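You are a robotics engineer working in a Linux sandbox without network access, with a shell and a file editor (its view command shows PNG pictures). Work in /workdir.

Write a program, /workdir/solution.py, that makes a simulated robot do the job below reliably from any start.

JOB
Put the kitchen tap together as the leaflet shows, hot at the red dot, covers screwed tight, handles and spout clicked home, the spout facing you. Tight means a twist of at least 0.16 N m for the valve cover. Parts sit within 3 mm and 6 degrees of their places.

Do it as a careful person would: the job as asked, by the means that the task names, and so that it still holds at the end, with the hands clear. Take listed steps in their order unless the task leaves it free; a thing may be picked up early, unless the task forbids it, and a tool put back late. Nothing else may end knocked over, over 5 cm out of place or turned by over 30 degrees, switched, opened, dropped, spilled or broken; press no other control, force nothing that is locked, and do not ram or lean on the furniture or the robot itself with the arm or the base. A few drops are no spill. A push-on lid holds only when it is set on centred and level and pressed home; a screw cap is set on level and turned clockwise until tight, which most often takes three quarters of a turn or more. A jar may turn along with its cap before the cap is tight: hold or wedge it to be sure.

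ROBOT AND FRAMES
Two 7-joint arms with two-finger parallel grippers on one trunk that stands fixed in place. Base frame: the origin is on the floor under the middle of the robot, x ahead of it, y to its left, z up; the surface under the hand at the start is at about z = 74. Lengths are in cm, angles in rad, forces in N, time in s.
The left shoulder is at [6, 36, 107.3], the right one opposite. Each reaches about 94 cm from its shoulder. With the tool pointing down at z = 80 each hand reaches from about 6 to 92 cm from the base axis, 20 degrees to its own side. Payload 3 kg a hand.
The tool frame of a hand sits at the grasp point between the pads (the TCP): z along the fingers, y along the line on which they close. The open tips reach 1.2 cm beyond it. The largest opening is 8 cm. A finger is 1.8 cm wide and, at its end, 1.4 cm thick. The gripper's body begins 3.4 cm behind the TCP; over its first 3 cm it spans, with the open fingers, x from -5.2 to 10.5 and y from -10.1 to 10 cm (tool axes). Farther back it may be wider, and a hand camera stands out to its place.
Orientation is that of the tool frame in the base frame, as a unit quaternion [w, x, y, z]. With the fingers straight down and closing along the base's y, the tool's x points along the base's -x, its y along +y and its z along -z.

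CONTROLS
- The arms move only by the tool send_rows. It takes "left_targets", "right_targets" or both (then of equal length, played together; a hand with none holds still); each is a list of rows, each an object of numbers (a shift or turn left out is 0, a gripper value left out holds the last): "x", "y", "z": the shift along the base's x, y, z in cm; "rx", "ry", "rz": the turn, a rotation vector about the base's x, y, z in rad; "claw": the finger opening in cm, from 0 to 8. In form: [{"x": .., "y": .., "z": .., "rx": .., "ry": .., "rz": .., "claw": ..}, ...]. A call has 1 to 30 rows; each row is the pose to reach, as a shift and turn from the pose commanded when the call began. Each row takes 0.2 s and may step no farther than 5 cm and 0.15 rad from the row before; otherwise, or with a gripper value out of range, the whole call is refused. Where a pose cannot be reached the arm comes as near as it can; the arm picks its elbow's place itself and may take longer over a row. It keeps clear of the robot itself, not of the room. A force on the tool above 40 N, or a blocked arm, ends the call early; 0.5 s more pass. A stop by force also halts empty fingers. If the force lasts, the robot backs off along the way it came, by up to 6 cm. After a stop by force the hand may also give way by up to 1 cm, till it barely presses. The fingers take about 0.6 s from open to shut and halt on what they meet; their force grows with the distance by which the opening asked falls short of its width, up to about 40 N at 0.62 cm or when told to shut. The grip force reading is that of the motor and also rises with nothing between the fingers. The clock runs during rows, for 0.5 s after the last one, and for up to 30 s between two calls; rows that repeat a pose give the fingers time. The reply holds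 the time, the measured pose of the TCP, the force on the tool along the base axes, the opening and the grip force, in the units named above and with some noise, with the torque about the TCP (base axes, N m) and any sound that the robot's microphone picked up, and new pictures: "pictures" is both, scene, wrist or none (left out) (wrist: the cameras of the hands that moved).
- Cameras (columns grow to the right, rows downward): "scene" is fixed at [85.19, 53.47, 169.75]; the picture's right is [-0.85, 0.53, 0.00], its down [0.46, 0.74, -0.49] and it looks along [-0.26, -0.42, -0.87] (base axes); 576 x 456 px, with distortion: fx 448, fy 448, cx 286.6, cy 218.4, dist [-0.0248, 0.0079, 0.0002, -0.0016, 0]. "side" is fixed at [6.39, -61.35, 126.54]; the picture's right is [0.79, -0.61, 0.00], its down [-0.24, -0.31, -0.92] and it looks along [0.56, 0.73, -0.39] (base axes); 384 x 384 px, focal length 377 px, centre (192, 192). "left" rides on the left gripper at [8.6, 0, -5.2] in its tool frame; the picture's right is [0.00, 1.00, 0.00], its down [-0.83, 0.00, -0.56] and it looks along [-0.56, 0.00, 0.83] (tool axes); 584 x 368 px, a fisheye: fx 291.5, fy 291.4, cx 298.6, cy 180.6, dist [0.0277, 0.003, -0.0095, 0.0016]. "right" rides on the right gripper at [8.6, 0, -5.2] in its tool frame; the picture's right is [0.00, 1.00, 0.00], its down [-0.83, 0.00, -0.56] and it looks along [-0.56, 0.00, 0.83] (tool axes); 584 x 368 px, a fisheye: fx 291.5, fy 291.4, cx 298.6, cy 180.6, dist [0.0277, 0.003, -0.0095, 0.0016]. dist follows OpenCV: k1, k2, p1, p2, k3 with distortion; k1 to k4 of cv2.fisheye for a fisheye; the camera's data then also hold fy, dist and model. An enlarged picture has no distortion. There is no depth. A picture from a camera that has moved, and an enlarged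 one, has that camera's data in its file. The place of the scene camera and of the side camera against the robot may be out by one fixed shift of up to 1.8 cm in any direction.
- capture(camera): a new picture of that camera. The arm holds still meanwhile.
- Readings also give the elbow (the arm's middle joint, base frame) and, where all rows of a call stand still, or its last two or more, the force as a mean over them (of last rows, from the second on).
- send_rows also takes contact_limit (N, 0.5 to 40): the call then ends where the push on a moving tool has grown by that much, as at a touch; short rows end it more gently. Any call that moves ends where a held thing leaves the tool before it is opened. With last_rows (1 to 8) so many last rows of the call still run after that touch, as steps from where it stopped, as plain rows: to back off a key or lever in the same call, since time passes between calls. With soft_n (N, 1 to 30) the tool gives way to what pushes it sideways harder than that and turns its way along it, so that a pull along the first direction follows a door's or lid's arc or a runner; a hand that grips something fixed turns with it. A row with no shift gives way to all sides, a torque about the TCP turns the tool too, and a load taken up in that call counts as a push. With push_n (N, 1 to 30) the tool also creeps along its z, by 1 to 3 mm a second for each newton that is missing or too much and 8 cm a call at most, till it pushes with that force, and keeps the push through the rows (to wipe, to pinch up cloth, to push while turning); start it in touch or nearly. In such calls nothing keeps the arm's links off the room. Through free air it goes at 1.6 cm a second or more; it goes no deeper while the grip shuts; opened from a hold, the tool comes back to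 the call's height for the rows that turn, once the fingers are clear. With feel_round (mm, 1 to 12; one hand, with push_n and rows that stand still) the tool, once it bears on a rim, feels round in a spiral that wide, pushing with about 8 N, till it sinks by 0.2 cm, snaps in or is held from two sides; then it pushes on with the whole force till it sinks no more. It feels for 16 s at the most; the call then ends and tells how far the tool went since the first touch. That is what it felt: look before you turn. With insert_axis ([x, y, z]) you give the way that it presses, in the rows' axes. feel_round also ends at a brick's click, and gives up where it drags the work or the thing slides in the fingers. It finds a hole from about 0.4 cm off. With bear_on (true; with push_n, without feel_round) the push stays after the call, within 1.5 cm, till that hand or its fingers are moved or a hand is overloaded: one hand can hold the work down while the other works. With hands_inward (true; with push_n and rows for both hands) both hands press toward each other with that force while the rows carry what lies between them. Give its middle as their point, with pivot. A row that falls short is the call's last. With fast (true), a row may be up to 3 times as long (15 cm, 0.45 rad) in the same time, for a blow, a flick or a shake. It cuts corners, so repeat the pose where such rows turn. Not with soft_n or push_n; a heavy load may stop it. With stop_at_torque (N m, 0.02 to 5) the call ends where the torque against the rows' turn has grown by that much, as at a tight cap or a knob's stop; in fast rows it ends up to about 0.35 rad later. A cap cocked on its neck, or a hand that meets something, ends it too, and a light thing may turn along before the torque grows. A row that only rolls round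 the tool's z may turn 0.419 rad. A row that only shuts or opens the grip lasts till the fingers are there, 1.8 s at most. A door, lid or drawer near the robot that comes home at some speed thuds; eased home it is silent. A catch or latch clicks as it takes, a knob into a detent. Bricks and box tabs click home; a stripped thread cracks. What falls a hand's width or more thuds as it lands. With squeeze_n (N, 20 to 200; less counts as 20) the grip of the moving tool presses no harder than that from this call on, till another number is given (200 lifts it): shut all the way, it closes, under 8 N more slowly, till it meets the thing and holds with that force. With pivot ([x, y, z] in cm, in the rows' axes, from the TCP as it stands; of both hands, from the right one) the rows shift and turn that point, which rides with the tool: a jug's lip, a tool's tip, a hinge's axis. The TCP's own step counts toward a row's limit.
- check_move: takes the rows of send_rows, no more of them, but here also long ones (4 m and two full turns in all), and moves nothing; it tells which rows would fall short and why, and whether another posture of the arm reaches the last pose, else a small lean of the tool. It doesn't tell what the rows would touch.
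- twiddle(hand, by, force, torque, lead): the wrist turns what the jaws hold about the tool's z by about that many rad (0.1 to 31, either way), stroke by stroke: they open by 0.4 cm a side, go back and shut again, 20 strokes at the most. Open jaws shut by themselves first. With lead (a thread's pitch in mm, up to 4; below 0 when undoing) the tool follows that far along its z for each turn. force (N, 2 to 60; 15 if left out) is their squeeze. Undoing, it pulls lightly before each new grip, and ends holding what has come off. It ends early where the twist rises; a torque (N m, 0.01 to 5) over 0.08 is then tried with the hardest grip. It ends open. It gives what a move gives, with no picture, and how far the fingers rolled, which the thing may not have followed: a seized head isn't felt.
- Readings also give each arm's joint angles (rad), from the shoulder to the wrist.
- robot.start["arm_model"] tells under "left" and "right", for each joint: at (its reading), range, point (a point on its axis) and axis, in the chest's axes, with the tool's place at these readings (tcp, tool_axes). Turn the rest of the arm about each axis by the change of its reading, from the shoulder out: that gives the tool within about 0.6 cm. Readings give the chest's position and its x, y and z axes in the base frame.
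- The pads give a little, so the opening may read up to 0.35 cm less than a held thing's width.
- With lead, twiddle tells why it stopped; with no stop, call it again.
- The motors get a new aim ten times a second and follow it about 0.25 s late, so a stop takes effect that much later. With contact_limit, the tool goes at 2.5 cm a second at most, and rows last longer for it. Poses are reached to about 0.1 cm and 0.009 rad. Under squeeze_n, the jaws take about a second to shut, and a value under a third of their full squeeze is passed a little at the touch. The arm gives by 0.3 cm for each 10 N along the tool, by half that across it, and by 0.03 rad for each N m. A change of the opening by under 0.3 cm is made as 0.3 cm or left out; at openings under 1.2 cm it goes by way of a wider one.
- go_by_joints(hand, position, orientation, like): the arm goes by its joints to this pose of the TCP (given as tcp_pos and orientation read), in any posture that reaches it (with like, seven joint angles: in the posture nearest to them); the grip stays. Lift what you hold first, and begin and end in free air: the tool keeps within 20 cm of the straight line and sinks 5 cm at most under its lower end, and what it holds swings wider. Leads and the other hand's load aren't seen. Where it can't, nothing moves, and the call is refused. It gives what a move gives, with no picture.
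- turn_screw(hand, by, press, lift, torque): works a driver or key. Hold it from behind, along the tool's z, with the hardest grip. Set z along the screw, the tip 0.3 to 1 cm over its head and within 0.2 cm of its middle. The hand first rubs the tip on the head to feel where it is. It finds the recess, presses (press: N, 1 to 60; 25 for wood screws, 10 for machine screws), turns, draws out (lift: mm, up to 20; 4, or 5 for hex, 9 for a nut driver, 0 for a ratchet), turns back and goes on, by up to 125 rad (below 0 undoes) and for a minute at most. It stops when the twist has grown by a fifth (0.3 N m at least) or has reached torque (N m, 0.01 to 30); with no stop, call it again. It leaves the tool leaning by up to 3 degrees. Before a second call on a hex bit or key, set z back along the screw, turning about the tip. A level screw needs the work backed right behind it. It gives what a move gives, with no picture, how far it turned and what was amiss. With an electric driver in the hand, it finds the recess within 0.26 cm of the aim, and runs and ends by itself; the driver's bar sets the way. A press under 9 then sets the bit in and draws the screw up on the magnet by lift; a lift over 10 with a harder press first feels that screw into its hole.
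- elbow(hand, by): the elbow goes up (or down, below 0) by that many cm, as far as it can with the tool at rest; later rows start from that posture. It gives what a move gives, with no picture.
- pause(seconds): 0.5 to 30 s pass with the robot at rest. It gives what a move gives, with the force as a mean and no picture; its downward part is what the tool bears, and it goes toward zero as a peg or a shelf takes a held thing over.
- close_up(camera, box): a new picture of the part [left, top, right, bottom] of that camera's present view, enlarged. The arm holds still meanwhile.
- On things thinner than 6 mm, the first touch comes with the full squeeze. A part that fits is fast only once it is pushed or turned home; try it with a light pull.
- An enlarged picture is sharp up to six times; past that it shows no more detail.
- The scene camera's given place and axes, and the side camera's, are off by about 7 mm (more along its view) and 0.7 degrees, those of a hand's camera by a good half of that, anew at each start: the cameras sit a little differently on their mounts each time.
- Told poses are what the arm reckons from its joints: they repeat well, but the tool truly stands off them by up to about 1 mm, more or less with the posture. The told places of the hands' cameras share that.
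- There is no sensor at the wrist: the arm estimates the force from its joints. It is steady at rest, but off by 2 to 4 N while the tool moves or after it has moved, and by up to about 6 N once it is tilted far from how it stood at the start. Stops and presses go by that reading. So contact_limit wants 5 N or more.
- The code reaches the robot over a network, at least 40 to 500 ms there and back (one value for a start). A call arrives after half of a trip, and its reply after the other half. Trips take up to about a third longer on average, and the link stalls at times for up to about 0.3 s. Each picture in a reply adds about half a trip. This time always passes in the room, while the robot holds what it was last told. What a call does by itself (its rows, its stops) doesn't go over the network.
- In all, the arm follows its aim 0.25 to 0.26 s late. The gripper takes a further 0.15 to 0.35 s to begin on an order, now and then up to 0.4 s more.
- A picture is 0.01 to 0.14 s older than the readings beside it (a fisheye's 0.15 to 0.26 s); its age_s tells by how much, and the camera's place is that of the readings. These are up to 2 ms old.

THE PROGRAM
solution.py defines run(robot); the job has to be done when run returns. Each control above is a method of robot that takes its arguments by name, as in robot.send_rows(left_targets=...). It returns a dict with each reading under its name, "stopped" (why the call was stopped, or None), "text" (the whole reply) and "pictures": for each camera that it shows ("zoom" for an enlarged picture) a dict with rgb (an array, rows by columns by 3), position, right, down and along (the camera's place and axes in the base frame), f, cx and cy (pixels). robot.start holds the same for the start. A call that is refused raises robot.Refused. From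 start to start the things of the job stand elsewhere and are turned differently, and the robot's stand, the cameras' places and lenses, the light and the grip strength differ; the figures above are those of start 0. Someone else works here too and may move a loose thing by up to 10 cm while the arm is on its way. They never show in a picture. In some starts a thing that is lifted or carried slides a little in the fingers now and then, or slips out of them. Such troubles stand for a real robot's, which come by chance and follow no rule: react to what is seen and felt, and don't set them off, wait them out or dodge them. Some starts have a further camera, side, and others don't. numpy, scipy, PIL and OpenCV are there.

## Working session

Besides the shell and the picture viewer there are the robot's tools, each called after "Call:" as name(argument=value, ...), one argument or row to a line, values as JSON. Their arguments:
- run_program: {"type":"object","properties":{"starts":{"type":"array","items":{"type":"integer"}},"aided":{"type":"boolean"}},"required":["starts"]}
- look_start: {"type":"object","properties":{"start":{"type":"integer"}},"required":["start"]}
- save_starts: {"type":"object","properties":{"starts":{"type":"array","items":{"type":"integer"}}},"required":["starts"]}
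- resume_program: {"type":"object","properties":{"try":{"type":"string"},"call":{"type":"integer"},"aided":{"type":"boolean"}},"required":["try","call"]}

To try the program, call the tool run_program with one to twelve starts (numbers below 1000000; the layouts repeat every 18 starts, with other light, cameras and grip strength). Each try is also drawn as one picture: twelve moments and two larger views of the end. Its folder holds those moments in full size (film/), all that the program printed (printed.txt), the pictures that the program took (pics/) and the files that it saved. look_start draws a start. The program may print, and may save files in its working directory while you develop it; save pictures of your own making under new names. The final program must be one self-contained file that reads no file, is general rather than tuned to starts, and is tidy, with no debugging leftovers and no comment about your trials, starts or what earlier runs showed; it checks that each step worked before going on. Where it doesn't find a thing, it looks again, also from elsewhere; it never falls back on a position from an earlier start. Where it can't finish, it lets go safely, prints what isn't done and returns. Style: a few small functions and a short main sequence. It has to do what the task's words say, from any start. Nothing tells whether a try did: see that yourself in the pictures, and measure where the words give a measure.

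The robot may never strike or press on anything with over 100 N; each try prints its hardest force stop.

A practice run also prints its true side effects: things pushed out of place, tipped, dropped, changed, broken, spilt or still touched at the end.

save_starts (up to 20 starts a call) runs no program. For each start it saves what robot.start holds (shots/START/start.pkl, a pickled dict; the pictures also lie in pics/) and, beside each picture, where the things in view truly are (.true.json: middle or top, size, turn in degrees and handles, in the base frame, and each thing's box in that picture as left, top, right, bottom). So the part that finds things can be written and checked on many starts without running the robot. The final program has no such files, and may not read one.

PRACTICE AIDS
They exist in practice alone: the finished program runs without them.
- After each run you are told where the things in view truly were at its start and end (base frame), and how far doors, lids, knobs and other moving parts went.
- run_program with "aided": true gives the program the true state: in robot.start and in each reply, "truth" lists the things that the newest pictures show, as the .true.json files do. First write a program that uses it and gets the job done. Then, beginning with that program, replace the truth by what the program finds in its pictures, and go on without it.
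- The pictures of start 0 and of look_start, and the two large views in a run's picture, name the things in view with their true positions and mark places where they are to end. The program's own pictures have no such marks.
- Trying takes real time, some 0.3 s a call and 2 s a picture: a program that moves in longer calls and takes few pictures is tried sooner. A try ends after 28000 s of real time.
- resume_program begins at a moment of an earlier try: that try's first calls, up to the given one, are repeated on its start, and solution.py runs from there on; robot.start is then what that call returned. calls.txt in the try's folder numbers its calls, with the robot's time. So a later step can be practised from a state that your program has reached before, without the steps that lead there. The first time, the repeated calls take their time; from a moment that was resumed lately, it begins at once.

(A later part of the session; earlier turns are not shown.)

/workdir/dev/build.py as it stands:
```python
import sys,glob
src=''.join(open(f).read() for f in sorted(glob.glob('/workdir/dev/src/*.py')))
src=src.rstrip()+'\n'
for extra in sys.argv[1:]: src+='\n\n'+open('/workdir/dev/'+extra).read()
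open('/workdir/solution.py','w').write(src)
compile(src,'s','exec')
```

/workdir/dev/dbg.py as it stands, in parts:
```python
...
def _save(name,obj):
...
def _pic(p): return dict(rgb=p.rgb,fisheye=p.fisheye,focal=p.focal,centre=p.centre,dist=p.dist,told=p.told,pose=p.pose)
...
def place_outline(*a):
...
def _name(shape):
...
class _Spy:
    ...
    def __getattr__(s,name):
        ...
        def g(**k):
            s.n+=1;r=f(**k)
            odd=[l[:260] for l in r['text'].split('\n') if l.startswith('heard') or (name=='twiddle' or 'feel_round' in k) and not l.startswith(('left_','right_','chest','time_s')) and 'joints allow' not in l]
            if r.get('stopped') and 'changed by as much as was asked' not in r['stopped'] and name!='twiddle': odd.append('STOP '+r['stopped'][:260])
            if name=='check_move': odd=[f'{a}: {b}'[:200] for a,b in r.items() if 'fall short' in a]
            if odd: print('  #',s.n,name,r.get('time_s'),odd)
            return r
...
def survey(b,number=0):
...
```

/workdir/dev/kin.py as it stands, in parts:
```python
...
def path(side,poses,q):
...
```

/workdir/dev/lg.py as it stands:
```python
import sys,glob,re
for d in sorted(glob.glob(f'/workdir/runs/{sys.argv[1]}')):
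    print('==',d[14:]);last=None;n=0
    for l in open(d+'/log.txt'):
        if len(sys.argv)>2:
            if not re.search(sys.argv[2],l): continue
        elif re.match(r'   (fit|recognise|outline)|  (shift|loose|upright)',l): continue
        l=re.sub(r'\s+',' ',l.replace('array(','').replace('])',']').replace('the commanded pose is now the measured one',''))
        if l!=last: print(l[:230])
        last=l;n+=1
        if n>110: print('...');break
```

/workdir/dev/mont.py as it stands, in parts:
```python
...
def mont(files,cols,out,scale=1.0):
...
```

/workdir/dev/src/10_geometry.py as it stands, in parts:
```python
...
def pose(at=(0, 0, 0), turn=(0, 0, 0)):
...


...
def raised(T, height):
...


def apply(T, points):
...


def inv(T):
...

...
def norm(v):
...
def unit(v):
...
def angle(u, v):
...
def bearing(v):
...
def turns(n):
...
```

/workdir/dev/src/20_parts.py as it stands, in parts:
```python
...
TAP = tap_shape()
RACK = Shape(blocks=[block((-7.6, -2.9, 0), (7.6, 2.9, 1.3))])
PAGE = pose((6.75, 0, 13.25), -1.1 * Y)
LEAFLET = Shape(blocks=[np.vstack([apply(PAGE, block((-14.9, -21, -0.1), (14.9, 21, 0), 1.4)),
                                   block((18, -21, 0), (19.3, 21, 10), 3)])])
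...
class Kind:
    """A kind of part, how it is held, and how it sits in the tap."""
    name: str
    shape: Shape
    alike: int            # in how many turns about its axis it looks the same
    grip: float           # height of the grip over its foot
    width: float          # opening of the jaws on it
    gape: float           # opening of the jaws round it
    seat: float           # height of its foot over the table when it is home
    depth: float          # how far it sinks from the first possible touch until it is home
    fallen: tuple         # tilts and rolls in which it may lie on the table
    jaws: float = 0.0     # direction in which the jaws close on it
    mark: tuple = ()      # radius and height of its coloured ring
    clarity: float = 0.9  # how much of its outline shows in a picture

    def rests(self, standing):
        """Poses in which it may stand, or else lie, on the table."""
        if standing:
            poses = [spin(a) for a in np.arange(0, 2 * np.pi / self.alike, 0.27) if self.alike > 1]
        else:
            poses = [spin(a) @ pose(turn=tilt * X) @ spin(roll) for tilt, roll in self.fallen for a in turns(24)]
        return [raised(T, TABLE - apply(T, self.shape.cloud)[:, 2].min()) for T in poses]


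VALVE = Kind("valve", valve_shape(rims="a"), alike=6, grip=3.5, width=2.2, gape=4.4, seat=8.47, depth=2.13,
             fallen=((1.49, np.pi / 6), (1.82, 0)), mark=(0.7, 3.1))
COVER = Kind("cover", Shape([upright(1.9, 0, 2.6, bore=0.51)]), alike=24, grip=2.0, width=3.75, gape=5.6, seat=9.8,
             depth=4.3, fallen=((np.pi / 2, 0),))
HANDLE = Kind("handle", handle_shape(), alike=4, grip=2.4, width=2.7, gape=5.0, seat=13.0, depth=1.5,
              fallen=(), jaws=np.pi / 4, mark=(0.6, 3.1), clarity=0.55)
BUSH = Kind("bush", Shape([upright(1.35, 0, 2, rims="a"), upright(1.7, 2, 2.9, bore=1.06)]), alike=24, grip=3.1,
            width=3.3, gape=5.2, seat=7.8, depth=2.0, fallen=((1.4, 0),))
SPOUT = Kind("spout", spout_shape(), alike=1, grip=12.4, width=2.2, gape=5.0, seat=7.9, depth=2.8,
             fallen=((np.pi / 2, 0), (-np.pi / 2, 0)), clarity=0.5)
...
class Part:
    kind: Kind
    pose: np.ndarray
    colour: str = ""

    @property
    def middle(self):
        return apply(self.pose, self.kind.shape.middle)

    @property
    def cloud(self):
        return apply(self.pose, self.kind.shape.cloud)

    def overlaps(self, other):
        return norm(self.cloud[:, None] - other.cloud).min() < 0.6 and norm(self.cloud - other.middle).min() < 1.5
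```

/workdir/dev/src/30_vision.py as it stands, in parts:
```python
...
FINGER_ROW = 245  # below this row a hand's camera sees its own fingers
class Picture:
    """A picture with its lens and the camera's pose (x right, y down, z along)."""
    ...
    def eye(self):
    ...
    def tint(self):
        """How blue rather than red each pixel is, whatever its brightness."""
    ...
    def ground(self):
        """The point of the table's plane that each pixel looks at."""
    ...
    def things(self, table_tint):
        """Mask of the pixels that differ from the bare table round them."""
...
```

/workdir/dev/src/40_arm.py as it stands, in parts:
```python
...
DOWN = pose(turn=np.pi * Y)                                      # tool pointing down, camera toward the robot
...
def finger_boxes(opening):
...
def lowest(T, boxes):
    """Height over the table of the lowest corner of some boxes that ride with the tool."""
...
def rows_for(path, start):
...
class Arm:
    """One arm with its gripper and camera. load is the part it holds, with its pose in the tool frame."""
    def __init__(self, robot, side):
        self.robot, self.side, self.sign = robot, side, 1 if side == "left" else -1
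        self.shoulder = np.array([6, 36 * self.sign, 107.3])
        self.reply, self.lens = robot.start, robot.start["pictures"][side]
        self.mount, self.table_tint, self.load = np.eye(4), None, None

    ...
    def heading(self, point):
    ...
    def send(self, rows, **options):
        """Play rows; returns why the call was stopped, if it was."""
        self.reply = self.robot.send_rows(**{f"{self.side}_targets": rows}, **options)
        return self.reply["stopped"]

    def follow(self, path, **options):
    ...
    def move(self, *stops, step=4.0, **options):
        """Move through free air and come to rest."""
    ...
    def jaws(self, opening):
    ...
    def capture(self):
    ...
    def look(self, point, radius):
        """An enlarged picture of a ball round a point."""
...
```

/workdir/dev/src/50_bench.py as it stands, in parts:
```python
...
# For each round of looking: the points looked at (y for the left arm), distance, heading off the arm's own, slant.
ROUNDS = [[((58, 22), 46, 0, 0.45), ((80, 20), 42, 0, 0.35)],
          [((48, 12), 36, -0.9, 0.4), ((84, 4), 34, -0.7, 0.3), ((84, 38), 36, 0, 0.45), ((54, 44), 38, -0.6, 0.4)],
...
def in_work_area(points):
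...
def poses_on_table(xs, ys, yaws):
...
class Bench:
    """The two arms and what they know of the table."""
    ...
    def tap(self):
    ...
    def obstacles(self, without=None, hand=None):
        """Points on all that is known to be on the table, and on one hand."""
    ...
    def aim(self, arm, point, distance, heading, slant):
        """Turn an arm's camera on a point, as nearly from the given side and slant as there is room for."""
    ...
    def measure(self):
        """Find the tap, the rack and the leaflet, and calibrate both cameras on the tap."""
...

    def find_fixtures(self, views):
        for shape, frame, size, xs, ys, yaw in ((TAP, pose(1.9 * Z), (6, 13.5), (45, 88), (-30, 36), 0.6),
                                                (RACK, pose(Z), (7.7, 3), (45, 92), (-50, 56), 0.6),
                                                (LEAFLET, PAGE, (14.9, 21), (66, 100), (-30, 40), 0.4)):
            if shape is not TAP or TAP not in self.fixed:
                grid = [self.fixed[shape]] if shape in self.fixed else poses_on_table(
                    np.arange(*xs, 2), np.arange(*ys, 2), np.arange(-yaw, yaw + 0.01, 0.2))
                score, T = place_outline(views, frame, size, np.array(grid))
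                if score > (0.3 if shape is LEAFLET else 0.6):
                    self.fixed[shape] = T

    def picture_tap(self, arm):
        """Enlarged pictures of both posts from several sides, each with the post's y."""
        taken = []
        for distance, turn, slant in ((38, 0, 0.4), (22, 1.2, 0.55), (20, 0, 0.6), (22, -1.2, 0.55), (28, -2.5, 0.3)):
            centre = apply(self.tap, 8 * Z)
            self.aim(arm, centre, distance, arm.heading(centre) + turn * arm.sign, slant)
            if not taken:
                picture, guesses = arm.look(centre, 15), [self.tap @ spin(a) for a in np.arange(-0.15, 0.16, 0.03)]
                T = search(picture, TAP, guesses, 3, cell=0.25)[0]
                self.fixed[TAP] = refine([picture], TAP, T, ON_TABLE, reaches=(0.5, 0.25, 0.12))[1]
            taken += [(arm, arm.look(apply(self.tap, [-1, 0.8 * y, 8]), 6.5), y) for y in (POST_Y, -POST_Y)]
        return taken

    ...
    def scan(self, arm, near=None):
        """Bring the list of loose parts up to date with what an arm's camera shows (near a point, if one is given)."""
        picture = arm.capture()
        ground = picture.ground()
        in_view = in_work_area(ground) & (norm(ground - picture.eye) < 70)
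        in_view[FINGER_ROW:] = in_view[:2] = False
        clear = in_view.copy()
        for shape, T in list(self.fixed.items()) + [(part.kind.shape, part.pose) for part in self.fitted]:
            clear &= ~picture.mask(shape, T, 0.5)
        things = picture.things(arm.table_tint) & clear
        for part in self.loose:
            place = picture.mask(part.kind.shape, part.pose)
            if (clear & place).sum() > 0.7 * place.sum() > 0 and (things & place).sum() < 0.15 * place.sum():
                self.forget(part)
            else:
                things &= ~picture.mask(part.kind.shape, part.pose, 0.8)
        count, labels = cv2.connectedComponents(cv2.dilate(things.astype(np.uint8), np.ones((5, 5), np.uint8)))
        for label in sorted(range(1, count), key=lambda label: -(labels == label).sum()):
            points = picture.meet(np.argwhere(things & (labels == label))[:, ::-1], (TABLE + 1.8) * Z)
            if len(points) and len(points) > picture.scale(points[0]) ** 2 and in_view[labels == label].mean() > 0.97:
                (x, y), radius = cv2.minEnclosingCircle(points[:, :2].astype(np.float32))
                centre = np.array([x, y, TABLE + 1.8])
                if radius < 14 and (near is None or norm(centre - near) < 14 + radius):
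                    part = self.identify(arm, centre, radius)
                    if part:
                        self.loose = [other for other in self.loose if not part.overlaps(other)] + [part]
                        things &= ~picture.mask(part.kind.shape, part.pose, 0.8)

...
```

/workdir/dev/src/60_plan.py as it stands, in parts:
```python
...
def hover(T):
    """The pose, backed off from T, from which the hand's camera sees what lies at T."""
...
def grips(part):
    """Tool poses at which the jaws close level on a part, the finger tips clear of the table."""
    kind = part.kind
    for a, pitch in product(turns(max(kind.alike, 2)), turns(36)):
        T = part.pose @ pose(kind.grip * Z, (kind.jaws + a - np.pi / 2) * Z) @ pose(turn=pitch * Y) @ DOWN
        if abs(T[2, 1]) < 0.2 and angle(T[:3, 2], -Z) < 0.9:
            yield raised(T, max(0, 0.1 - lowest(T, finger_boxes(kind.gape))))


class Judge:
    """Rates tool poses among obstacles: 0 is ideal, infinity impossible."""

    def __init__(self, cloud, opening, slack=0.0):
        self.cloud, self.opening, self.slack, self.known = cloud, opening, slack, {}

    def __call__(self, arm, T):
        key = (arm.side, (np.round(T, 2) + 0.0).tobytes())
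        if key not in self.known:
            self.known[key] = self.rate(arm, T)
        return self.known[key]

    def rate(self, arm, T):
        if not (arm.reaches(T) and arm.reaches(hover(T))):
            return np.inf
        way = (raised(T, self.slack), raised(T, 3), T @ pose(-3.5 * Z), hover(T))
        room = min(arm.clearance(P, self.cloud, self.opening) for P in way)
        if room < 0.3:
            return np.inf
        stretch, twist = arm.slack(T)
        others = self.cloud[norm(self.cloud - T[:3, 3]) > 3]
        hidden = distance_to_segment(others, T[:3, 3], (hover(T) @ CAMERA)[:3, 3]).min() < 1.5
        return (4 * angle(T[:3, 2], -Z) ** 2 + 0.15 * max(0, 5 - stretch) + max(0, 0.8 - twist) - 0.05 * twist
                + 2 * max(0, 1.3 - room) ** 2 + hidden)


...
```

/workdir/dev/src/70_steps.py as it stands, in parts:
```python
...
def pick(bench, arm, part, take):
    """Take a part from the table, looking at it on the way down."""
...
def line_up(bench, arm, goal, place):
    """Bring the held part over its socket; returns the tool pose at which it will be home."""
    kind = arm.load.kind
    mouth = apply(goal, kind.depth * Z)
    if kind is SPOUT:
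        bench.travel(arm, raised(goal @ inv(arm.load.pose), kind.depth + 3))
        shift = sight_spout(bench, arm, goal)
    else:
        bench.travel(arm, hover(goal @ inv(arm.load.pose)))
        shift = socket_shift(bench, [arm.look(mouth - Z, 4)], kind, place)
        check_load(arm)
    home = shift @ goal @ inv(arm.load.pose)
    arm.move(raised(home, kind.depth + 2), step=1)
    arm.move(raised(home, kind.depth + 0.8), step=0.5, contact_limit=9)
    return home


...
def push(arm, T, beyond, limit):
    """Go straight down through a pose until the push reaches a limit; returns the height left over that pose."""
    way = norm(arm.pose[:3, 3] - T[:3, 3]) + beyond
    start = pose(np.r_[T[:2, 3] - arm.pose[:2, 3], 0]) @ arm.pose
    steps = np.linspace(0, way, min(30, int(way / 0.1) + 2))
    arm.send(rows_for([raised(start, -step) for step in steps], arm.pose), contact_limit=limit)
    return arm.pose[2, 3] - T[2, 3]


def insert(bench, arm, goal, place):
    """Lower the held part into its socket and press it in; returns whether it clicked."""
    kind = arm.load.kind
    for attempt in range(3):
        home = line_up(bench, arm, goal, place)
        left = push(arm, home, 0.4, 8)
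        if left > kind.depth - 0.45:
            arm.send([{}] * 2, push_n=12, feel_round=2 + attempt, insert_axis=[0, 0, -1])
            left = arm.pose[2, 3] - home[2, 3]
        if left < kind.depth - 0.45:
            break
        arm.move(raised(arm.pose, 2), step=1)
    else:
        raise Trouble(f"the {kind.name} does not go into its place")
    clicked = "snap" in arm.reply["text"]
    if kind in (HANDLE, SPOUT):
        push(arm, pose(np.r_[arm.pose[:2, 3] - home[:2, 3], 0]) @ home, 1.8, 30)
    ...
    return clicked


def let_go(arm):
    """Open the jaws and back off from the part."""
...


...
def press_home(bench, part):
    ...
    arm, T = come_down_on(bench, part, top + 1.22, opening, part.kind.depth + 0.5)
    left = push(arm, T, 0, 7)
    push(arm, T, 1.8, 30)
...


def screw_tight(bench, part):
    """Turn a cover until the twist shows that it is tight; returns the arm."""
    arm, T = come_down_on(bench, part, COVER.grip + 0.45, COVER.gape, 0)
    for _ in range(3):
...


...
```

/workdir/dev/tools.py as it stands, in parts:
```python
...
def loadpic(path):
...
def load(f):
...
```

```bash
cd /workdir/dev; python3 lg.py '015_start[456]' 'PLAN|recog|outline|loose|Trying|#' | cut -c1-190 | awk '/^==/{n=0} n++<34'; python3 - <<'E'
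import cv2,numpy as np,glob
ims=[cv2.imread(sorted(glob.glob(f'/workdir/runs/015_start{s}/film/*'))[-1]) for s in (4,5,6)]
print([i.shape for i in ims]); print(sorted(glob.glob(f'/workdir/runs/015_start4/film/*')))
E
```

```text
== 015_start4
 outline (6, 13.5) 0.87 [74.8 -5.2 74. 0. 0.57] 
 outline (7.7, 3) 0.9 [77.6 15.6 74. 0. 0.57] 
 outline (14.9, 21) 0.39 [ 71.58 -22.02 74. 0. 20.63] 
 outline (7.7, 3) 0.9 [77.61 15. 74. 0. 1.15] 
 outline (14.9, 21) 0.39 [ 71.53 -22.47 74. 0. 21.77] 
 recognise 43 True 1.34 ('bush', '', [55.63, -6.19, 74. , 0. , 0. ]) cpu 0.4 
 recognise 44 True 1.02 ('cover', '', [71.64, 23.59, 74. , 0. , -0.01]) cpu 0.5 
 recognise 45 True 1.04 ('cover', '', [81.15, 25.41, 74. , 0. , -3.92]) cpu 0.5 
 recognise 46 True 1.24 ('handle', 'hot', [ 56.24, -19.74, 74. , 0. , 80.15]) cpu 0.7 
 recognise 47 True 0.95 ('handle', 'cold', [ 51.03, -38.02, 74. , 0. , 73.39]) cpu 0.4 
 loose [('bush', '', 55.6, -6.2), ('cover', '', 71.6, 23.6), ('cover', '', 81.2, 25.4), ('handle', 'hot', 56.2, -19.7), ('handle', 'cold', 51.0, -38.0)] 
 recognise 49 True 0.18 ('valve', '', [ 82.46, -41.36, 74. , 0. , 18.6 ]) cpu 0.4 
 recognise 50 False 0.21 ('valve', 'cold', [ 84.46, -39.61, 74.9 , 85.37, -5.38]) cpu 1.0 
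 loose [('bush', '', 55.6, -6.2), ('cover', '', 71.6, 23.6), ('cover', '', 81.2, 25.4), ('handle', 'hot', 56.2, -19.7), ('handle', 'cold', 51.0, -38.0)] 
 recognise 54 True 0.19 ('valve', '', [ 82.39, -41.32, 74. , 0. , 14.78]) cpu 0.5 
 recognise 55 False 0.28 ('bush', '', [ 84.31, -39.64, 75.33, 80.21, 4.06]) cpu 1.0 
 loose [('bush', '', 55.6, -6.2), ('cover', '', 71.6, 23.6), ('cover', '', 81.2, 25.4), ('handle', 'hot', 56.2, -19.7), ('handle', 'cold', 51.0, -38.0)] 
== 015_start5
 outline (6, 13.5) 0.85 [74.18 -1.19 74. 0. 0. ] 
 outline (7.7, 3) 0.91 [76.6 20.4 74. 0. -1.15] 
 outline (14.9, 21) 0.37 [67.79 2.41 74. 0. -0.57] 
 outline (7.7, 3) 0.91 [77.39 19.99 74. 0. 1.15] 
 outline (14.9, 21) 0.52 [68.78 1.78 74. 0. -0.57] 
 recognise 43 True 1.08 ('cover', '', [68.44, 35.23, 74. , 0. , 0.02]) cpu 0.5 
 recognise 44 True 1.35 ('bush', '', [ 57.63, -10.95, 74. , 0. , 0.01]) cpu 0.5 
 recognise 45 True 0.96 ('valve', 'hot', [63.94, 13.59, 74. , 0. , 39.53]) cpu 0.5 
 recognise 46 True 1.03 ('valve', 'cold', [64.31, 2.65, 74. , 0. , -4.95]) cpu 0.5 
 recognise 47 True 1.33 ('handle', 'hot', [ 59.44, -19.55, 74. , 0. , -3.51]) cpu 0.5 
 recognise 48 True 1.03 ('handle', 'cold', [ 63. , -29.93, 74. , 0. , 42.33]) cpu 0.6 
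 recognise 49 True 0 None cpu 0.0 
 recognise 50 False 0.93 ('spout', '', [ 74.29, -20.94, 75.25, 90. , 177.39]) cpu 0.9 
 loose [('cover', '', 68.4, 35.2), ('bush', '', 57.6, -10.9), ('valve', 'hot', 63.9, 13.6), ('valve', 'cold', 64.3, 2.7), ('handle', 'hot', 59.4, -19.6), ('handle', 'cold', 63.0, -29.9), ('s
PLAN valve hot [63.94 13.59 74. 0. 39.53] None cpu 1.3 
PLAN valve hot [63.94 13.59 74. 0. 39.53] ('left', [63.94, 13.59, 77.5 , 0. , -0. , 0. , 0.17], [54.98, 14.97, 77.5 , -0. , -0. , 0. , -1.05]) cpu 2.8 
PLAN valve hot [ 54.98 14.97 74. 0. -30. ] None cpu 1.3 
PLAN valve hot [ 54.98 14.97 74. 0. -30. ] ('left', [54.98, 14.97, 77.5 , -0. , -0. , 0. , -1.05], [54.98, 14.97, 77.5 , -0. , -0. , 0. , -1.05]) cpu 6.8 
Trying again: no way is found to bring the valve to its place. 
 recognise 60 True 0.94 ('cover', '', [91.56, 26.72, 74. , 0. , 0.05]) cpu 0.5 
PLAN valve hot [ 54.98 14.97 74. 0. -30. ] None cpu 1.3 
PLAN valve hot [ 54.98 14.97 74. 0. -30. ] ('left', [54.98, 14.97, 77.5 , -0. , -0. , 0. , -1.05], [54.98, 14.97, 77.5 , -0. , -0. , 0. , -1.05]) cpu 5.9 
PLAN valve hot [ 54.98 14.97 74. 0. -30. ] None cpu 1.0 
PLAN valve hot [ 54.98 14.97 74. 0. -30. ] ('left', [54.98, 14.97, 77.5 , -0. , -0. , 0. , -1.05], [54.98, 14.97, 77.5 , -0. , -0. , 0. , -1.05]) cpu 5.1 
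Trying again: no way is found to bring the valve to its place. 
PLAN valve hot [ 54.98 14.97 74. 0. -30. ] None cpu 1.0 
PLAN valve hot [ 54.98 14.97 74. 0. -30. ] ('left', [54.98, 14.97, 77.5 , -0. , -0. , 0. , -1.05], [54.98, 14.97, 77.5 , -0. , -0. , 0. , -1.05]) cpu 5.9 
PLAN valve hot [ 54.98 14.97 74. 0. -30. ] None cpu 1.2 
PLAN valve hot [ 54.98 14.97 74. 0. -30. ] ('left', [54.98, 14.97, 77.5 , -0. , -0. , 0. , -1.05], [54.98, 14.97, 77.5 , -0. , -0. , 0. , -1.05]) cpu 5.0 
Trying again: no way is found to bring the valve to its place. 
PLAN valve hot [ 54.98 14.97 74. 0. -30. ] None cpu 0.9 
PLAN valve hot [ 54.98 14.97 74. 0. -30. ] ('left', [54.98, 14.97, 77.5 , -0. , -0. , 0. , -1.05], [54.98, 14.97, 77.5 , -0. , -0. , 0. , -1.05]) cpu 6.3 
PLAN valve hot [ 54.98 14.97 74. 0. -30. ] None cpu 1.5 
== 015_start6
 outline (6, 13.5) 0.82 [75. 3.8 74. 0. 0. ] 
 outline (7.7, 3) 0.82 [77.6 25.4 74. 0. -0.57] 
 outline (14.9, 21) 0.35 [ 90.59 15.88 74. 0. -10.31] 
 outline (7.7, 3) 0.84 [77.39 25. 74. 0. 0.57] 
 outline (14.9, 21) 0.37 [ 90.14 16.78 74. 0. -11.46] 
 recognise 43 True 1.1 ('cover', '', [63.06, 39.48, 74. , 0. , -3.85]) cpu 0.5 
 recognise 44 True 1.42 ('bush', '', [64.47, 27.28, 74. , 0. , -0.5 ]) cpu 0.5 
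 recognise 45 True 1.14 ('valve', 'cold', [49.75, 30.27, 74. , 0. , 59.21]) cpu 0.4 
 recognise 46 True 1.05 ('cover', '', [78.34, 32.1 , 74. , 0. , 0.02]) cpu 0.4 
 recognise 47 True 1.21 ('handle', 'hot', [ 59.95, -15.87, 74. , 0. , 75.33]) cpu 0.6 
 recognise 48 True 0.81 ('valve', 'hot', [80.19, 18.13, 74. , 0. , 24.31]) cpu 0.5 
 recognise 49 True 1.22 ('handle', 'cold', [ 71.26, -23.14, 74. , 0. , 3.4 ]) cpu 0.5 
 recognise 50 True 0 None cpu 0.0 
 recognise 51 False 0.75 ('spout', '', [ 77.71, -13.19, 75.25, 90. , 178.4 ]) cpu 0.7 
 loose [('cover', '', 63.1, 39.5), ('bush', '', 64.5, 27.3), ('valve', 'cold', 49.7, 30.3), ('cover', '', 78.3, 32.1), ('handle', 'hot', 60.0, -15.9), ('valve', 'hot', 80.2, 18.2), ('handle'
PLAN valve hot [80.19 18.13 74. 0. 24.31] ('left', [80.19, 18.13, 77.5 , -0. , 0. , 0. , -2.19], [74.46, 11.48, 85.97, -0. , -0. , 0. , -1.57]) cpu 0.4 
PLAN valve cold [49.75 30.27 74. 0. 59.21] ('left', [49.75, 30.27, 77.5 , -0.09, -0.15, 0. , -0.54], [74.53, -3.52, 85.97, -0.09, -0.15, 0. , -0.52]) cpu 0.8 
 # 95 send_rows 155.9 ['heard: thud', 'STOP stopped in row 5 (left hand): the held thing left the tool; '] 
Trying again: the left arm did not get there (stopped in row 5 (left hand): the held thing left the tool; ). 
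 recognise 60 True 0.23 ('handle', '', [56.69, 26.29, 74. , 0. , 74.47]) cpu 0.5 
 recognise 61 False 0.46 ('bush', '', [ 56.52, 23.51, 75.33, 80.21, 156.53]) cpu 1.0 
 loose [('bush', '', 64.5, 27.3), ('cover', '', 78.3, 32.1), ('handle', 'hot', 60.0, -15.9), ('handle', 'cold', 71.3, -23.1), ('spout', '', 83.4, -23.4)] 
 recognise 63 True 0.17 ('handle', 'cold', [56.39, 24.85, 74. , 0. , -8.21]) cpu 0.5 
 recognise 64 False 0.43 ('valve', 'cold', [ 55.94, 23.34, 75.8 , 104.28, 151.78]) cpu 0.9 
 recognise 65 True 0.39 ('handle', 'cold', [57.72, 25.73, 74. , 0. , 58.36]) cpu 0.5 
 recognise 66 False 0.41 ('bush', '', [ 56.05, 23.63, 75.33, 80.21, 152.71]) cpu 1.0 
 recognise 67 True 0.12 ('handle', '', [ 95.23, -16.74, 74. , 0. , 11.3 ]) cpu 0.4 
 recognise 68 False 0.15 ('cover', '', [ 95.15, -16.46, 75.87, 90. , 103.96]) cpu 0.8 
 recognise 69 True 1.04 ('cover', '', [63.12, 39.44, 74. , 0. , -0. ]) cpu 0.3 
 loose [('bush', '', 64.5, 27.3), ('cover', '', 78.3, 32.1), ('handle', 'hot', 60.0, -15.9), ('handle', 'cold', 71.3, -23.1), ('spout', '', 83.4, -23.4), ('cover', '', 63.1, 39.5)] 
 recognise 71 True 0.32 ('handle', '', [56.63, 26.36, 74. , 0. , 75.52]) cpu 0.5 
 recognise 72 False 0.57 ('valve', '', [ 56.36, 23.46, 74.9 , 85.37, 159.09]) cpu 1.0 
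 loose [('bush', '', 64.5, 27.3), ('cover', '', 78.3, 32.1), ('handle', 'hot', 60.0, -15.9), ('handle', 'cold', 71.3, -23.1), ('spout', '', 83.4, -23.4), ('cover', '', 63.1, 39.5), ('valve',
[(400, 640, 3), (400, 640, 3), (400, 640, 3)]
['/workdir/runs/015_start4/film/00_0s.png', '/workdir/runs/015_start4/film/01_23s.png', '/workdir/runs/015_start4/film/02_35s.png', '/workdir/runs/015_start4/film/03_54s.png', '/workdir/runs/015_start4/film/04_70s.png', '/workdir/runs/015_start4/film/05_96s.png', '/workdir/runs/015_start4/film/06_109s.png', '/workdir/runs/015_start4/film/07_132s.png', '/workdir/runs/015_start4/film/08_151s.png', '/workdir/runs/015_start4/film/09_187s.png', '/workdir/runs/015_start4/film/10_213s.png', '/workdir/runs/015_start4/film/11_245s.png']
```

```bash
cd /workdir; ls shots | sort -n | tr '\n' ' '; python3 - <<'E'
import json,glob
for s in range(18):
    seen={}
    for f in glob.glob(f'/workdir/shots/{s}/**/*.true.json',recursive=True):
        d=json.load(open(f))
        for t in (d if isinstance(d,list) else d.get('things',d)):
            seen[t['name']+str(t.get('middle'))]=t
    if s==0: print(list(seen.values())[0]); print([t['name'] for t in seen.values()])
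    print(s,[(t['name'][-7:],t.get('middle') or t.get('top'),t.get('turn_degrees',t.get('turn'))) for t in seen.values() if 'leaf' in t['name'] or 'board' in t['name'] or 'body' in t['name']])
E
python3 - <<'E'
import sys;sys.path.insert(0,'/workdir/dev')
from mont import mont
import cv2,glob
ims=[cv2.imread(glob.glob(f'/workdir/shots/{s}/**/*scene.png',recursive=True)[0]) for s in range(18)]
mont(ims,6,'/workdir/dev/a.png',.55)
E
```

```text
0 1 2 3 4 5 6 7 8 9 10 11 12 13 14 15 16 17 {'name': 'hot tap valve', 'centre': [79.9, 9.4, 77.0], 'size': [2.6, 2.3, 6.1], 'yaw': 50.0, 'tilt': 0, 'foot_top_z': [74.0, 80.1], 'box': [220, 203, 234, 229]}
['hot tap valve', 'cold tap valve', 'spout bush', 'valve cover', 'hot tap handle', 'cold tap handle', 'tap spout']
0 []
1 []
2 [('leaflet', None, None)]
3 [('leaflet', None, None)]
4 []
5 []
6 []
7 []
8 []
9 []
10 []
11 []
12 []
13 []
14 []
15 []
16 []
17 [('leaflet', None, None)]
```

View /workdir/dev/a.png

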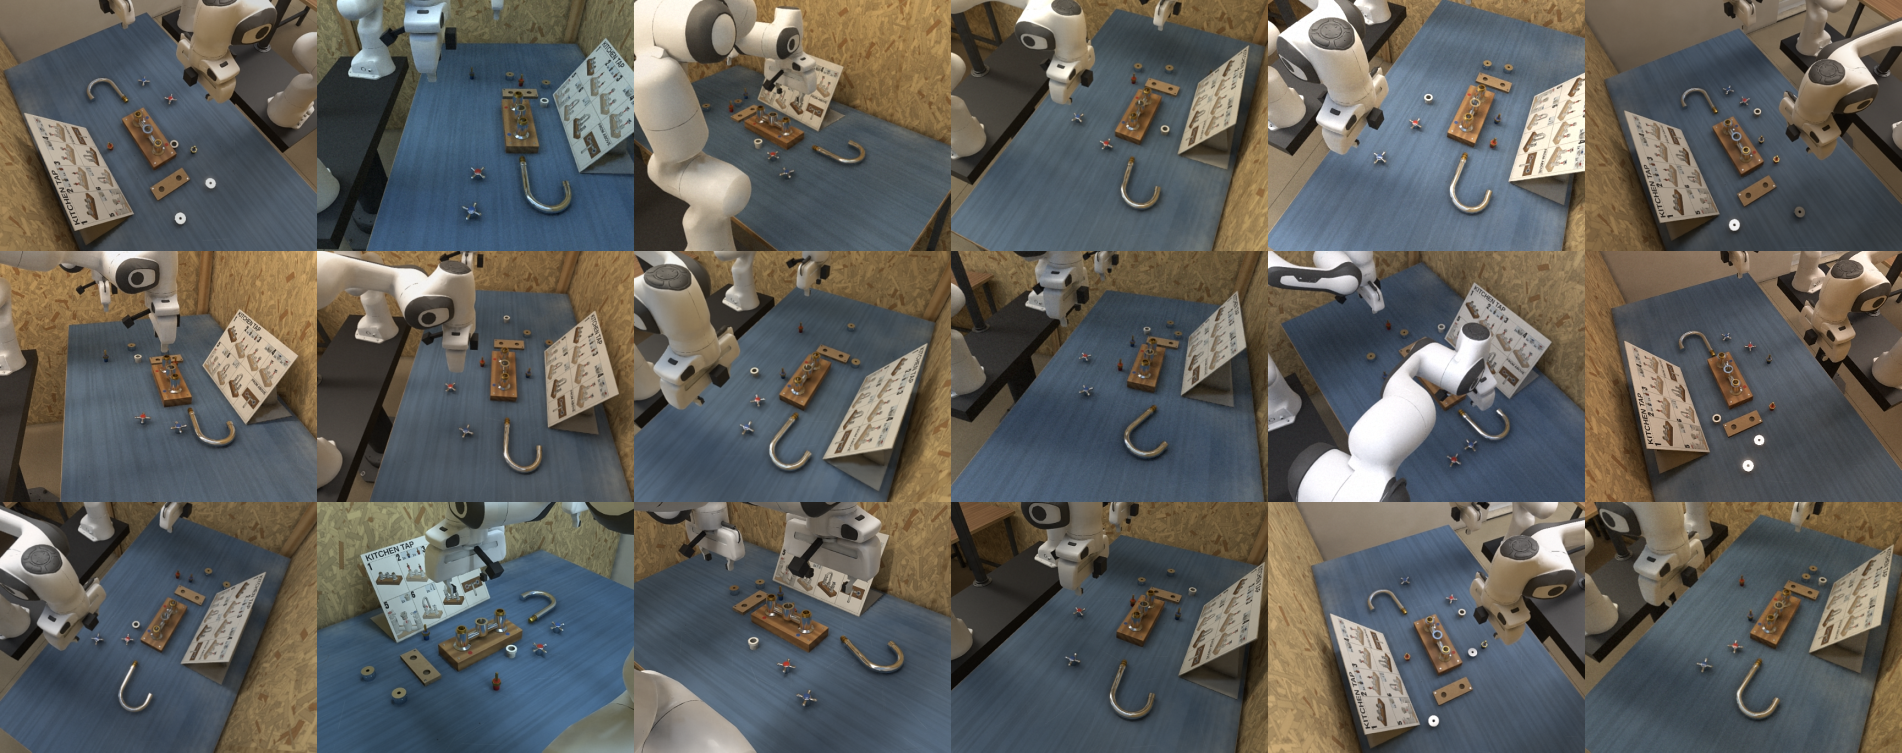

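```bash
cd /workdir/dev; ls ../runs/015_start4/pics | head -14 | tr '\n' ' '; cat > t2.py <<'E'
from tools import *
ims=[]
for s in (4,5):
    fs=[f for f in sorted(glob.glob(f'/workdir/runs/015_start{s}/pics/*.png')) if f.endswith(('left.png','right.png'))]
    fs=[f for f in fs if '/000_' not in f][:4]
    for f in fs[1::2]:
        p=Picture(loadpic(f));t=np.median(p.tint[:FINGER_ROW][in_work_area(p.ground())[:FINGER_ROW]]);m=p.things(t)
        ims+= [p.rgb[...,::-1].copy(),np.dstack([m*255]*3).astype(np.uint8)]
mont(ims,4,'/workdir/dev/a.png',.8)
E
python3 t2.py
```

```text
000_left.json 000_left.png 000_right.json 000_right.png 000_scene.json 000_scene.png 000_side.json 000_side.png 003_left.json 003_left.png 006_left.json 006_left.png 010_right.json 010_right.png 
```

View /workdir/dev/a.png

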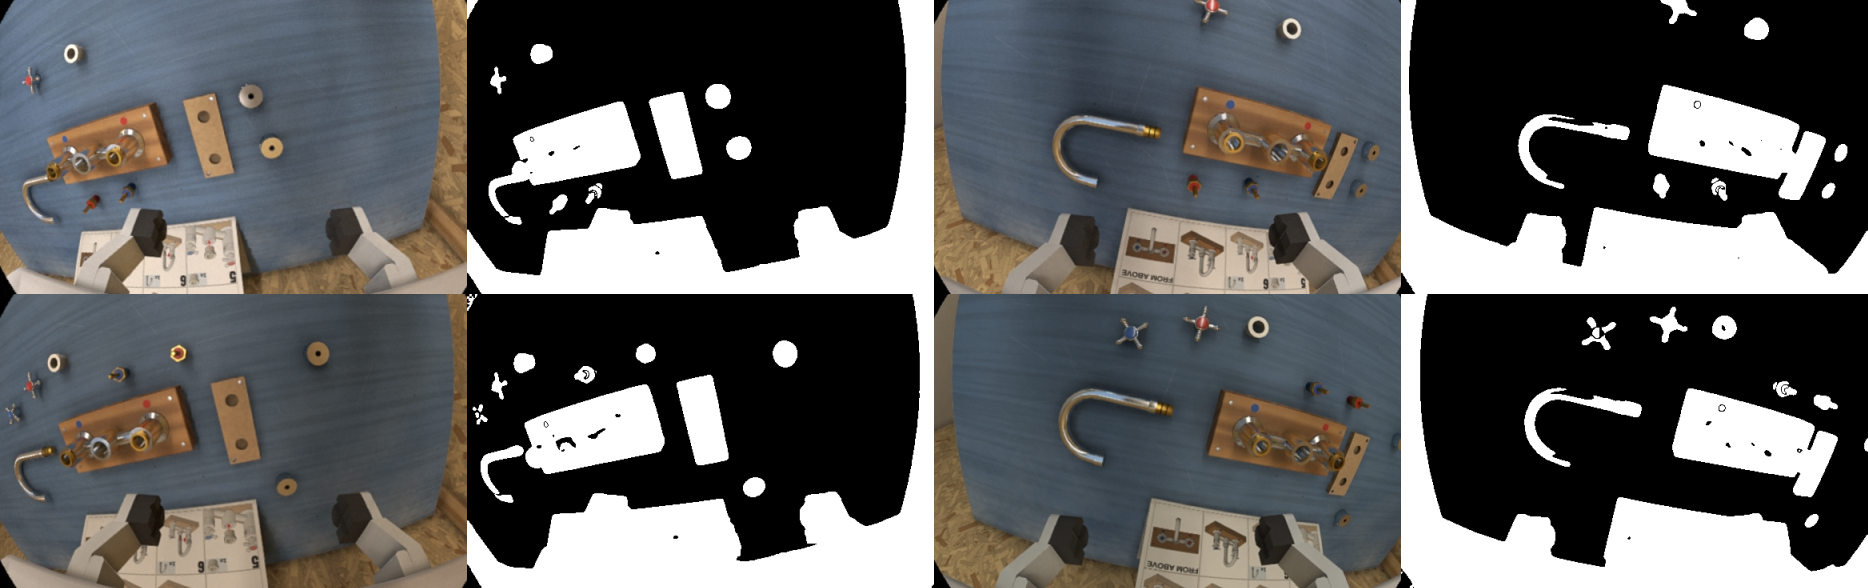

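```bash
cd /workdir/dev; cat > ed.py <<'E'
def sub(f,a,b):
    import glob
    p=glob.glob(f'/workdir/dev/src/{f}*.py')[0]
    s=open(p).read();assert s.count(a)==1,(f,a,s.count(a));open(p,'w').write(s.replace(a,b))
def between(f,a,b,new):
    import glob
    p=glob.glob(f'/workdir/dev/src/{f}*.py')[0]
    s=open(p).read();assert s.count(a)==1,(f,a,s.count(a));i=s.index(a);j=s.index(b,i) if b else len(s)
    open(p,'w').write(s[:i]+new+s[j:])
E
python3 - <<'E'
from ed import *
# kinds
sub('20','    grip: float           # height of the grip over its foot\n','    grip: float           # height over its foot at which the pads bear on it\n    lead: float           # how far that place lies ahead of the tool\'s centre\n')
sub('20','alike=6, grip=3.5,','alike=6, grip=2.6, lead=0.9,')
sub('20','alike=24, grip=2.0,','alike=24, grip=1.7, lead=0.3,')
sub('20','alike=4, grip=2.4,','alike=4, grip=2.25, lead=0.15,')
sub('20','alike=24, grip=3.1,','alike=24, grip=2.45, lead=0.65,')
sub('20','alike=1, grip=12.4,','alike=1, grip=12.4, lead=0.0,')
sub('20','''    def overlaps(self''','''    @property
    def tilt(self):
        return angle(self.pose[:3, 2], Z)

    def overlaps(self''')
between('60','    kind = part.kind\n    for a, pitch','class Judge','''    kind = part.kind
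    if np.sin(part.tilt) < 0.35:
        directions = kind.jaws + turns(max(kind.alike, 2))
    else:
        directions = bearing(np.cross(Z, part.pose[:3, 2]) @ part.pose[:3, :3]) + turns(2)
    for a, pitch in product(directions, turns(36)):
        T = part.pose @ pose(kind.grip * Z, (a - np.pi / 2) * Z) @ pose(turn=pitch * Y) @ DOWN @ pose(-kind.lead * Z)
        if angle(T[:3, 2], -Z) < 0.9:
            yield raised(T, max(0, 0.1 - lowest(T, finger_boxes(kind.gape))))


''')
sub('70','COVER.grip + 0.45','COVER.grip + 0.75')
# arm
sub('40','self.mount, self.table_tint, self.load = np.eye(4), None, None','self.mount, self.table_tint, self.load, self.clicks = np.eye(4), None, None, 0')
sub('40','''        return self.reply["stopped"]
''','''        self.clicks += "snap" in self.reply["text"]
        return self.reply["stopped"]
''')
between('70','    steps = np.linspace(0, way','def insert','''    path = [raised(start, -step) for step in np.linspace(0, way, min(30, int(way / 0.1) + 2))]
    stopped = arm.send(rows_for(path, arm.pose), contact_limit=limit)
    left = arm.pose[2, 3] - T[2, 3]
    if not stopped and left + beyond > 0.25:
        arm.send([{"z": float(left + beyond)}])
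    return left


''')
sub('70','''    kind = arm.load.kind
    for attempt in range(3):
        home''','''    kind, arm.clicks = arm.load.kind, 0
    for attempt in range(3):
        home''')
between('70','    clicked = "snap" in arm.reply["text"]\n    if kind in','def let_go','''    if kind in (HANDLE, SPOUT) and not arm.clicks:
        push(arm, pose(np.r_[arm.pose[:2, 3] - home[:2, 3], 0]) @ home, 1.8, 30)
    return arm.clicks > 0


''')
between('70','    left = push(arm, T, 0, 7)','def screw_tight','''    arm.clicks = 0
    push(arm, T, 0, 7)
    push(arm, T, 1.8, 30)
    arm.move(hover(T), step=2)
    return arm, arm.clicks > 0


''')
# leaflet, forgetting
sub('50','ROUNDS = [[((58, 22), 46, 0, 0.45), ((80, 20), 42, 0, 0.35)],','ROUNDS = [[((58, 22), 46, 0, 0.45), ((78, 20), 42, 0, 0.3), ((94, 16), 46, 0.15, 0.6)],')
between('50','    def find_fixtures','    def picture_tap','''    def find_fixtures(self, views):
        def look_for(shape, frame, size, xs, ys, enough):
            if shape in self.fixed:
                grid = self.fixed[shape][None]
            else:
                grid = poses_on_table(np.arange(*xs, 2), np.arange(*ys, 2), np.linspace(-0.6, 0.6, 7))
            score, T = place_outline(views, frame, size, grid)
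            if score > enough:
                self.fixed[shape] = T

        if TAP not in self.fixed:
            look_for(TAP, pose(1.9 * Z), (6, 13.5), (45, 88), (-30, 36), 0.6)
        if TAP in self.fixed:
            look_for(RACK, pose(Z), (7.7, 3), (45, 92), (-50, 56), 0.6)
            look_for(LEAFLET, PAGE, (14.9, 21), (self.tap[0, 3] + 12, 108), (-30, 40), 0.3)

''')
sub('50','''            if (clear & place).sum() > 0.7 * place.sum() > 0 and (things & place).sum() < 0.15 * place.sum():''','''            in_plain_view = (clear & place).sum() > 0.7 * place.sum() > 0 and unit(picture.eye - part.middle)[2] > 0.7
            if in_plain_view and (things & place).sum() < 0.15 * place.sum():''')
E
cat >> dbg.py <<'E'
_TRUTH=[None]
_cu=Arm.look
def _look(arm,point,radius):
    return _cu(arm,point,radius)
_cl=check_load
def _truth_of(name,near):
    c=[t for t in _TRUTH[0] or [] if name in t['name'].split()[-1]]
    return min(c,key=lambda t:norm(np.array(t['centre'])-near)) if c else None
def check_load(arm):
    before=arm.load.middle
    try: _cl(arm)
    finally:
        t=_truth_of(arm.load.kind.name,arm.pose[:3,3])
        if t: print('  inhand was',before,'fit',arm.load.middle,'true',apply(inv(arm.pose),t['centre']),'tilt fit',round(np.degrees(angle((arm.pose@arm.load.pose)[:3,2],Z))),'true',t['tilt'])
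E
sed -i "s/            s.n+=1;r=f(\*\*k)/            s.n+=1;r=f(**k);_TRUTH[0]=r.get('truth') or _TRUTH[0]/" dbg.py
cat > m_drop.py <<'E'
def run(robot):
    import builtins
    log=open('log.txt','w');real=builtins.print
    globals()['print']=lambda *a,**k: real(*a,file=log,flush=True)
    robot=_Spy(robot);bench=Bench(robot);bench.measure();bench.survey()
    rng=np.random.default_rng(int(robot.start['left_tcp_pos'][0]*100))
    for part in sorted(bench.loose,key=lambda p:p.middle[0]):
        if part not in bench.loose: continue
        try:
            cloud=bench.obstacles(without=part);j=Judge(cloud,part.kind.gape)
            cost,arm,take=min(((j(a,T),a,T) for a in bench.arms for T in grips(part)),key=lambda i:i[0])
            if cost==np.inf: continue
            was=part.middle
            pick(bench,arm,part,take)
            d=rng.normal(size=2);d=2.0*d/norm(d);rows=[dict(x=float(d[0]*k),y=float(d[1]*k),rx=.05*k,claw=0 if k<1 else 6.) for k in range(5)]
            if part.kind is SPOUT: rows=[dict(claw=6.)]
            arm.send(rows);arm.load=None;robot.pause(seconds=2)
            arm.move(raised(arm.pose,14));arm.capture()
            t=_truth_of(part.kind.name,was);print('DROP',part.kind.name,was,t and {k:v for k,v in t.items() if k!='box'})
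            if t:
                for turn in (0,1.3):
                    c=np.array(t['centre']);bench.aim(arm,c,24,arm.heading(c)+turn,.4);p=arm.look(c,part.kind.shape.radius+3)
                    _save('drop',dict(pic=_pic(p),truth=t,name=part.kind.name,tint=arm.table_tint,fixed={_name(k):v for k,v in bench.fixed.items()}))
        except Trouble as e:
            print('trouble',e);arm.load=None;arm.jaws(6);arm.move(raised(arm.pose,10))
E
python3 build.py dbg.py m_drop.py
```

```text
(no output)
```

Call:
run_program(
  starts=[4,5,8],
  aided=true,
)

```text
start 4: the program ran to its end; ended at 323 s after 189 calls; force stops 0; side effects: none; picture: runs/016_start4/film.png
truly, at the start (base frame, cm): hot tap valve middle [86.1, -15.3, 77.0], turned 139.0 degrees; cold tap valve middle [84.6, -4.3, 77.0], turned 180.0 degrees; spout bush middle [55.5, -6.2, 75.4], turned -160.0 degrees; valve cover middle [81.1, 25.4, 75.3], turned 35.0 degrees; hot tap handle middle [56.1, -19.7, 75.6], turned -100.0 degrees; valve cover middle [71.6, 23.6, 75.3], turned 119.0 degrees; cold tap handle middle [51.0, -38.0, 75.6], turned 77.0 degrees; tap spout middle [84.3, -33.0, 75.2], turned -126.0 degrees
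truly, at the end (base frame, cm): hot tap valve middle [85.0, -9.3, 75.2], turned 164.0 degrees; cold tap valve middle [84.6, -4.0, 77.1], turned -178.0 degrees; spout bush middle [56.7, 2.5, 75.6], turned -172.0 degrees; valve cover middle [80.6, 21.6, 75.3], turned 34.0 degrees; hot tap handle middle [56.0, -17.3, 75.7], turned -69.0 degrees; valve cover middle [71.9, 25.7, 75.9], turned -180.0 degrees; cold tap handle middle [48.7, -37.3, 75.6], turned 87.0 degrees; tap spout middle [84.6, -32.5, 75.2], turned -125.0 degrees; tap leaflet middle [105.2, -5.5, 87.3], turned -90.0 degrees

start 5: the program ran to its end; ended at 371 s after 221 calls; force stops 0; side effects: none; picture: runs/016_start5/film.png
truly, at the start (base frame, cm): hot tap valve middle [64.0, 13.6, 77.0], turned -170.0 degrees; cold tap valve middle [64.3, 2.6, 77.0], turned 85.0 degrees; spout bush middle [57.7, -10.9, 75.4], turned -105.0 degrees; valve cover middle [91.4, 26.7, 75.3], turned -160.0 degrees; hot tap handle middle [59.5, -19.7, 75.6], turned -93.0 degrees; valve cover middle [68.4, 35.2, 75.3], turned 111.0 degrees; cold tap handle middle [63.1, -29.9, 75.6], turned 43.0 degrees; tap spout middle [79.9, -31.5, 75.2], turned -129.0 degrees
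truly, at the end (base frame, cm): hot tap valve middle [60.7, 20.9, 75.2], turned 178.0 degrees; cold tap valve middle [64.9, 7.7, 75.2], turned -1.0 degrees; spout bush middle [51.5, 0.7, 75.4], turned 164.0 degrees; valve cover middle [92.9, 27.7, 75.3], turned -160.0 degrees; hot tap handle middle [60.6, -2.8, 75.7], turned -168.0 degrees; valve cover middle [69.1, 32.8, 75.3], turned 107.0 degrees; cold tap handle middle [61.2, -12.2, 75.6], turned -35.0 degrees; tap spout middle [80.1, -31.2, 75.2], turned -129.0 degrees; tap leaflet middle [103.1, -1.1, 87.3], turned -92.0 degrees

start 8: the program crashed; ended at 372 s after 195 calls; force stops 0; side effects: none; picture: runs/016_start8/film.png
truly, at the start (base frame, cm): hot tap valve middle [46.2, 27.8, 77.0], turned -15.0 degrees; cold tap valve middle [54.3, -3.3, 77.0], turned 62.0 degrees; spout bush middle [42.9, -7.9, 75.4], turned -141.0 degrees; valve cover middle [78.8, 18.7, 75.3], turned -74.0 degrees; hot tap handle middle [52.8, -19.6, 75.6], turned 133.0 degrees; valve cover middle [68.0, 42.3, 75.3], turned -90.0 degrees; cold tap handle middle [56.2, -31.3, 75.6], turned 94.0 degrees; tap spout middle [73.5, -27.5, 75.2], turned -133.0 degrees
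truly, at the end (base frame, cm): 
Traceback (most recent call last):
  File "solution.py", line 1377, in run
    arm.move(raised(arm.pose,14));arm.capture()
    ~~~~~~~~^^^^^^^^^^^^^^^^^^^^^
  File "solution.py", line 630, in move
    raise Trouble(f"the {self.side} arm did not get there ({stopped or 'out of reach'})")
<run_path>.Trouble: the left arm did not get there (out of reach)

During handling of the above exception, another exception occurred:

Traceback (most recent call last):
  File "solution.py", line 1384, in run
    print('trouble',e);arm.load=None;arm.jaws(6);arm.move(raised(arm.pose,10))
                                                 ~~~~~~~~^^^^^^^^^^^^^^^^^^^^^
  File "solution.py", line 630, in move
    raise Trouble(f"the {self.side} arm did not get there ({stopped or 'out of reach'})")
<run_path>.Trouble: the left arm did not get there (out of reach)
```

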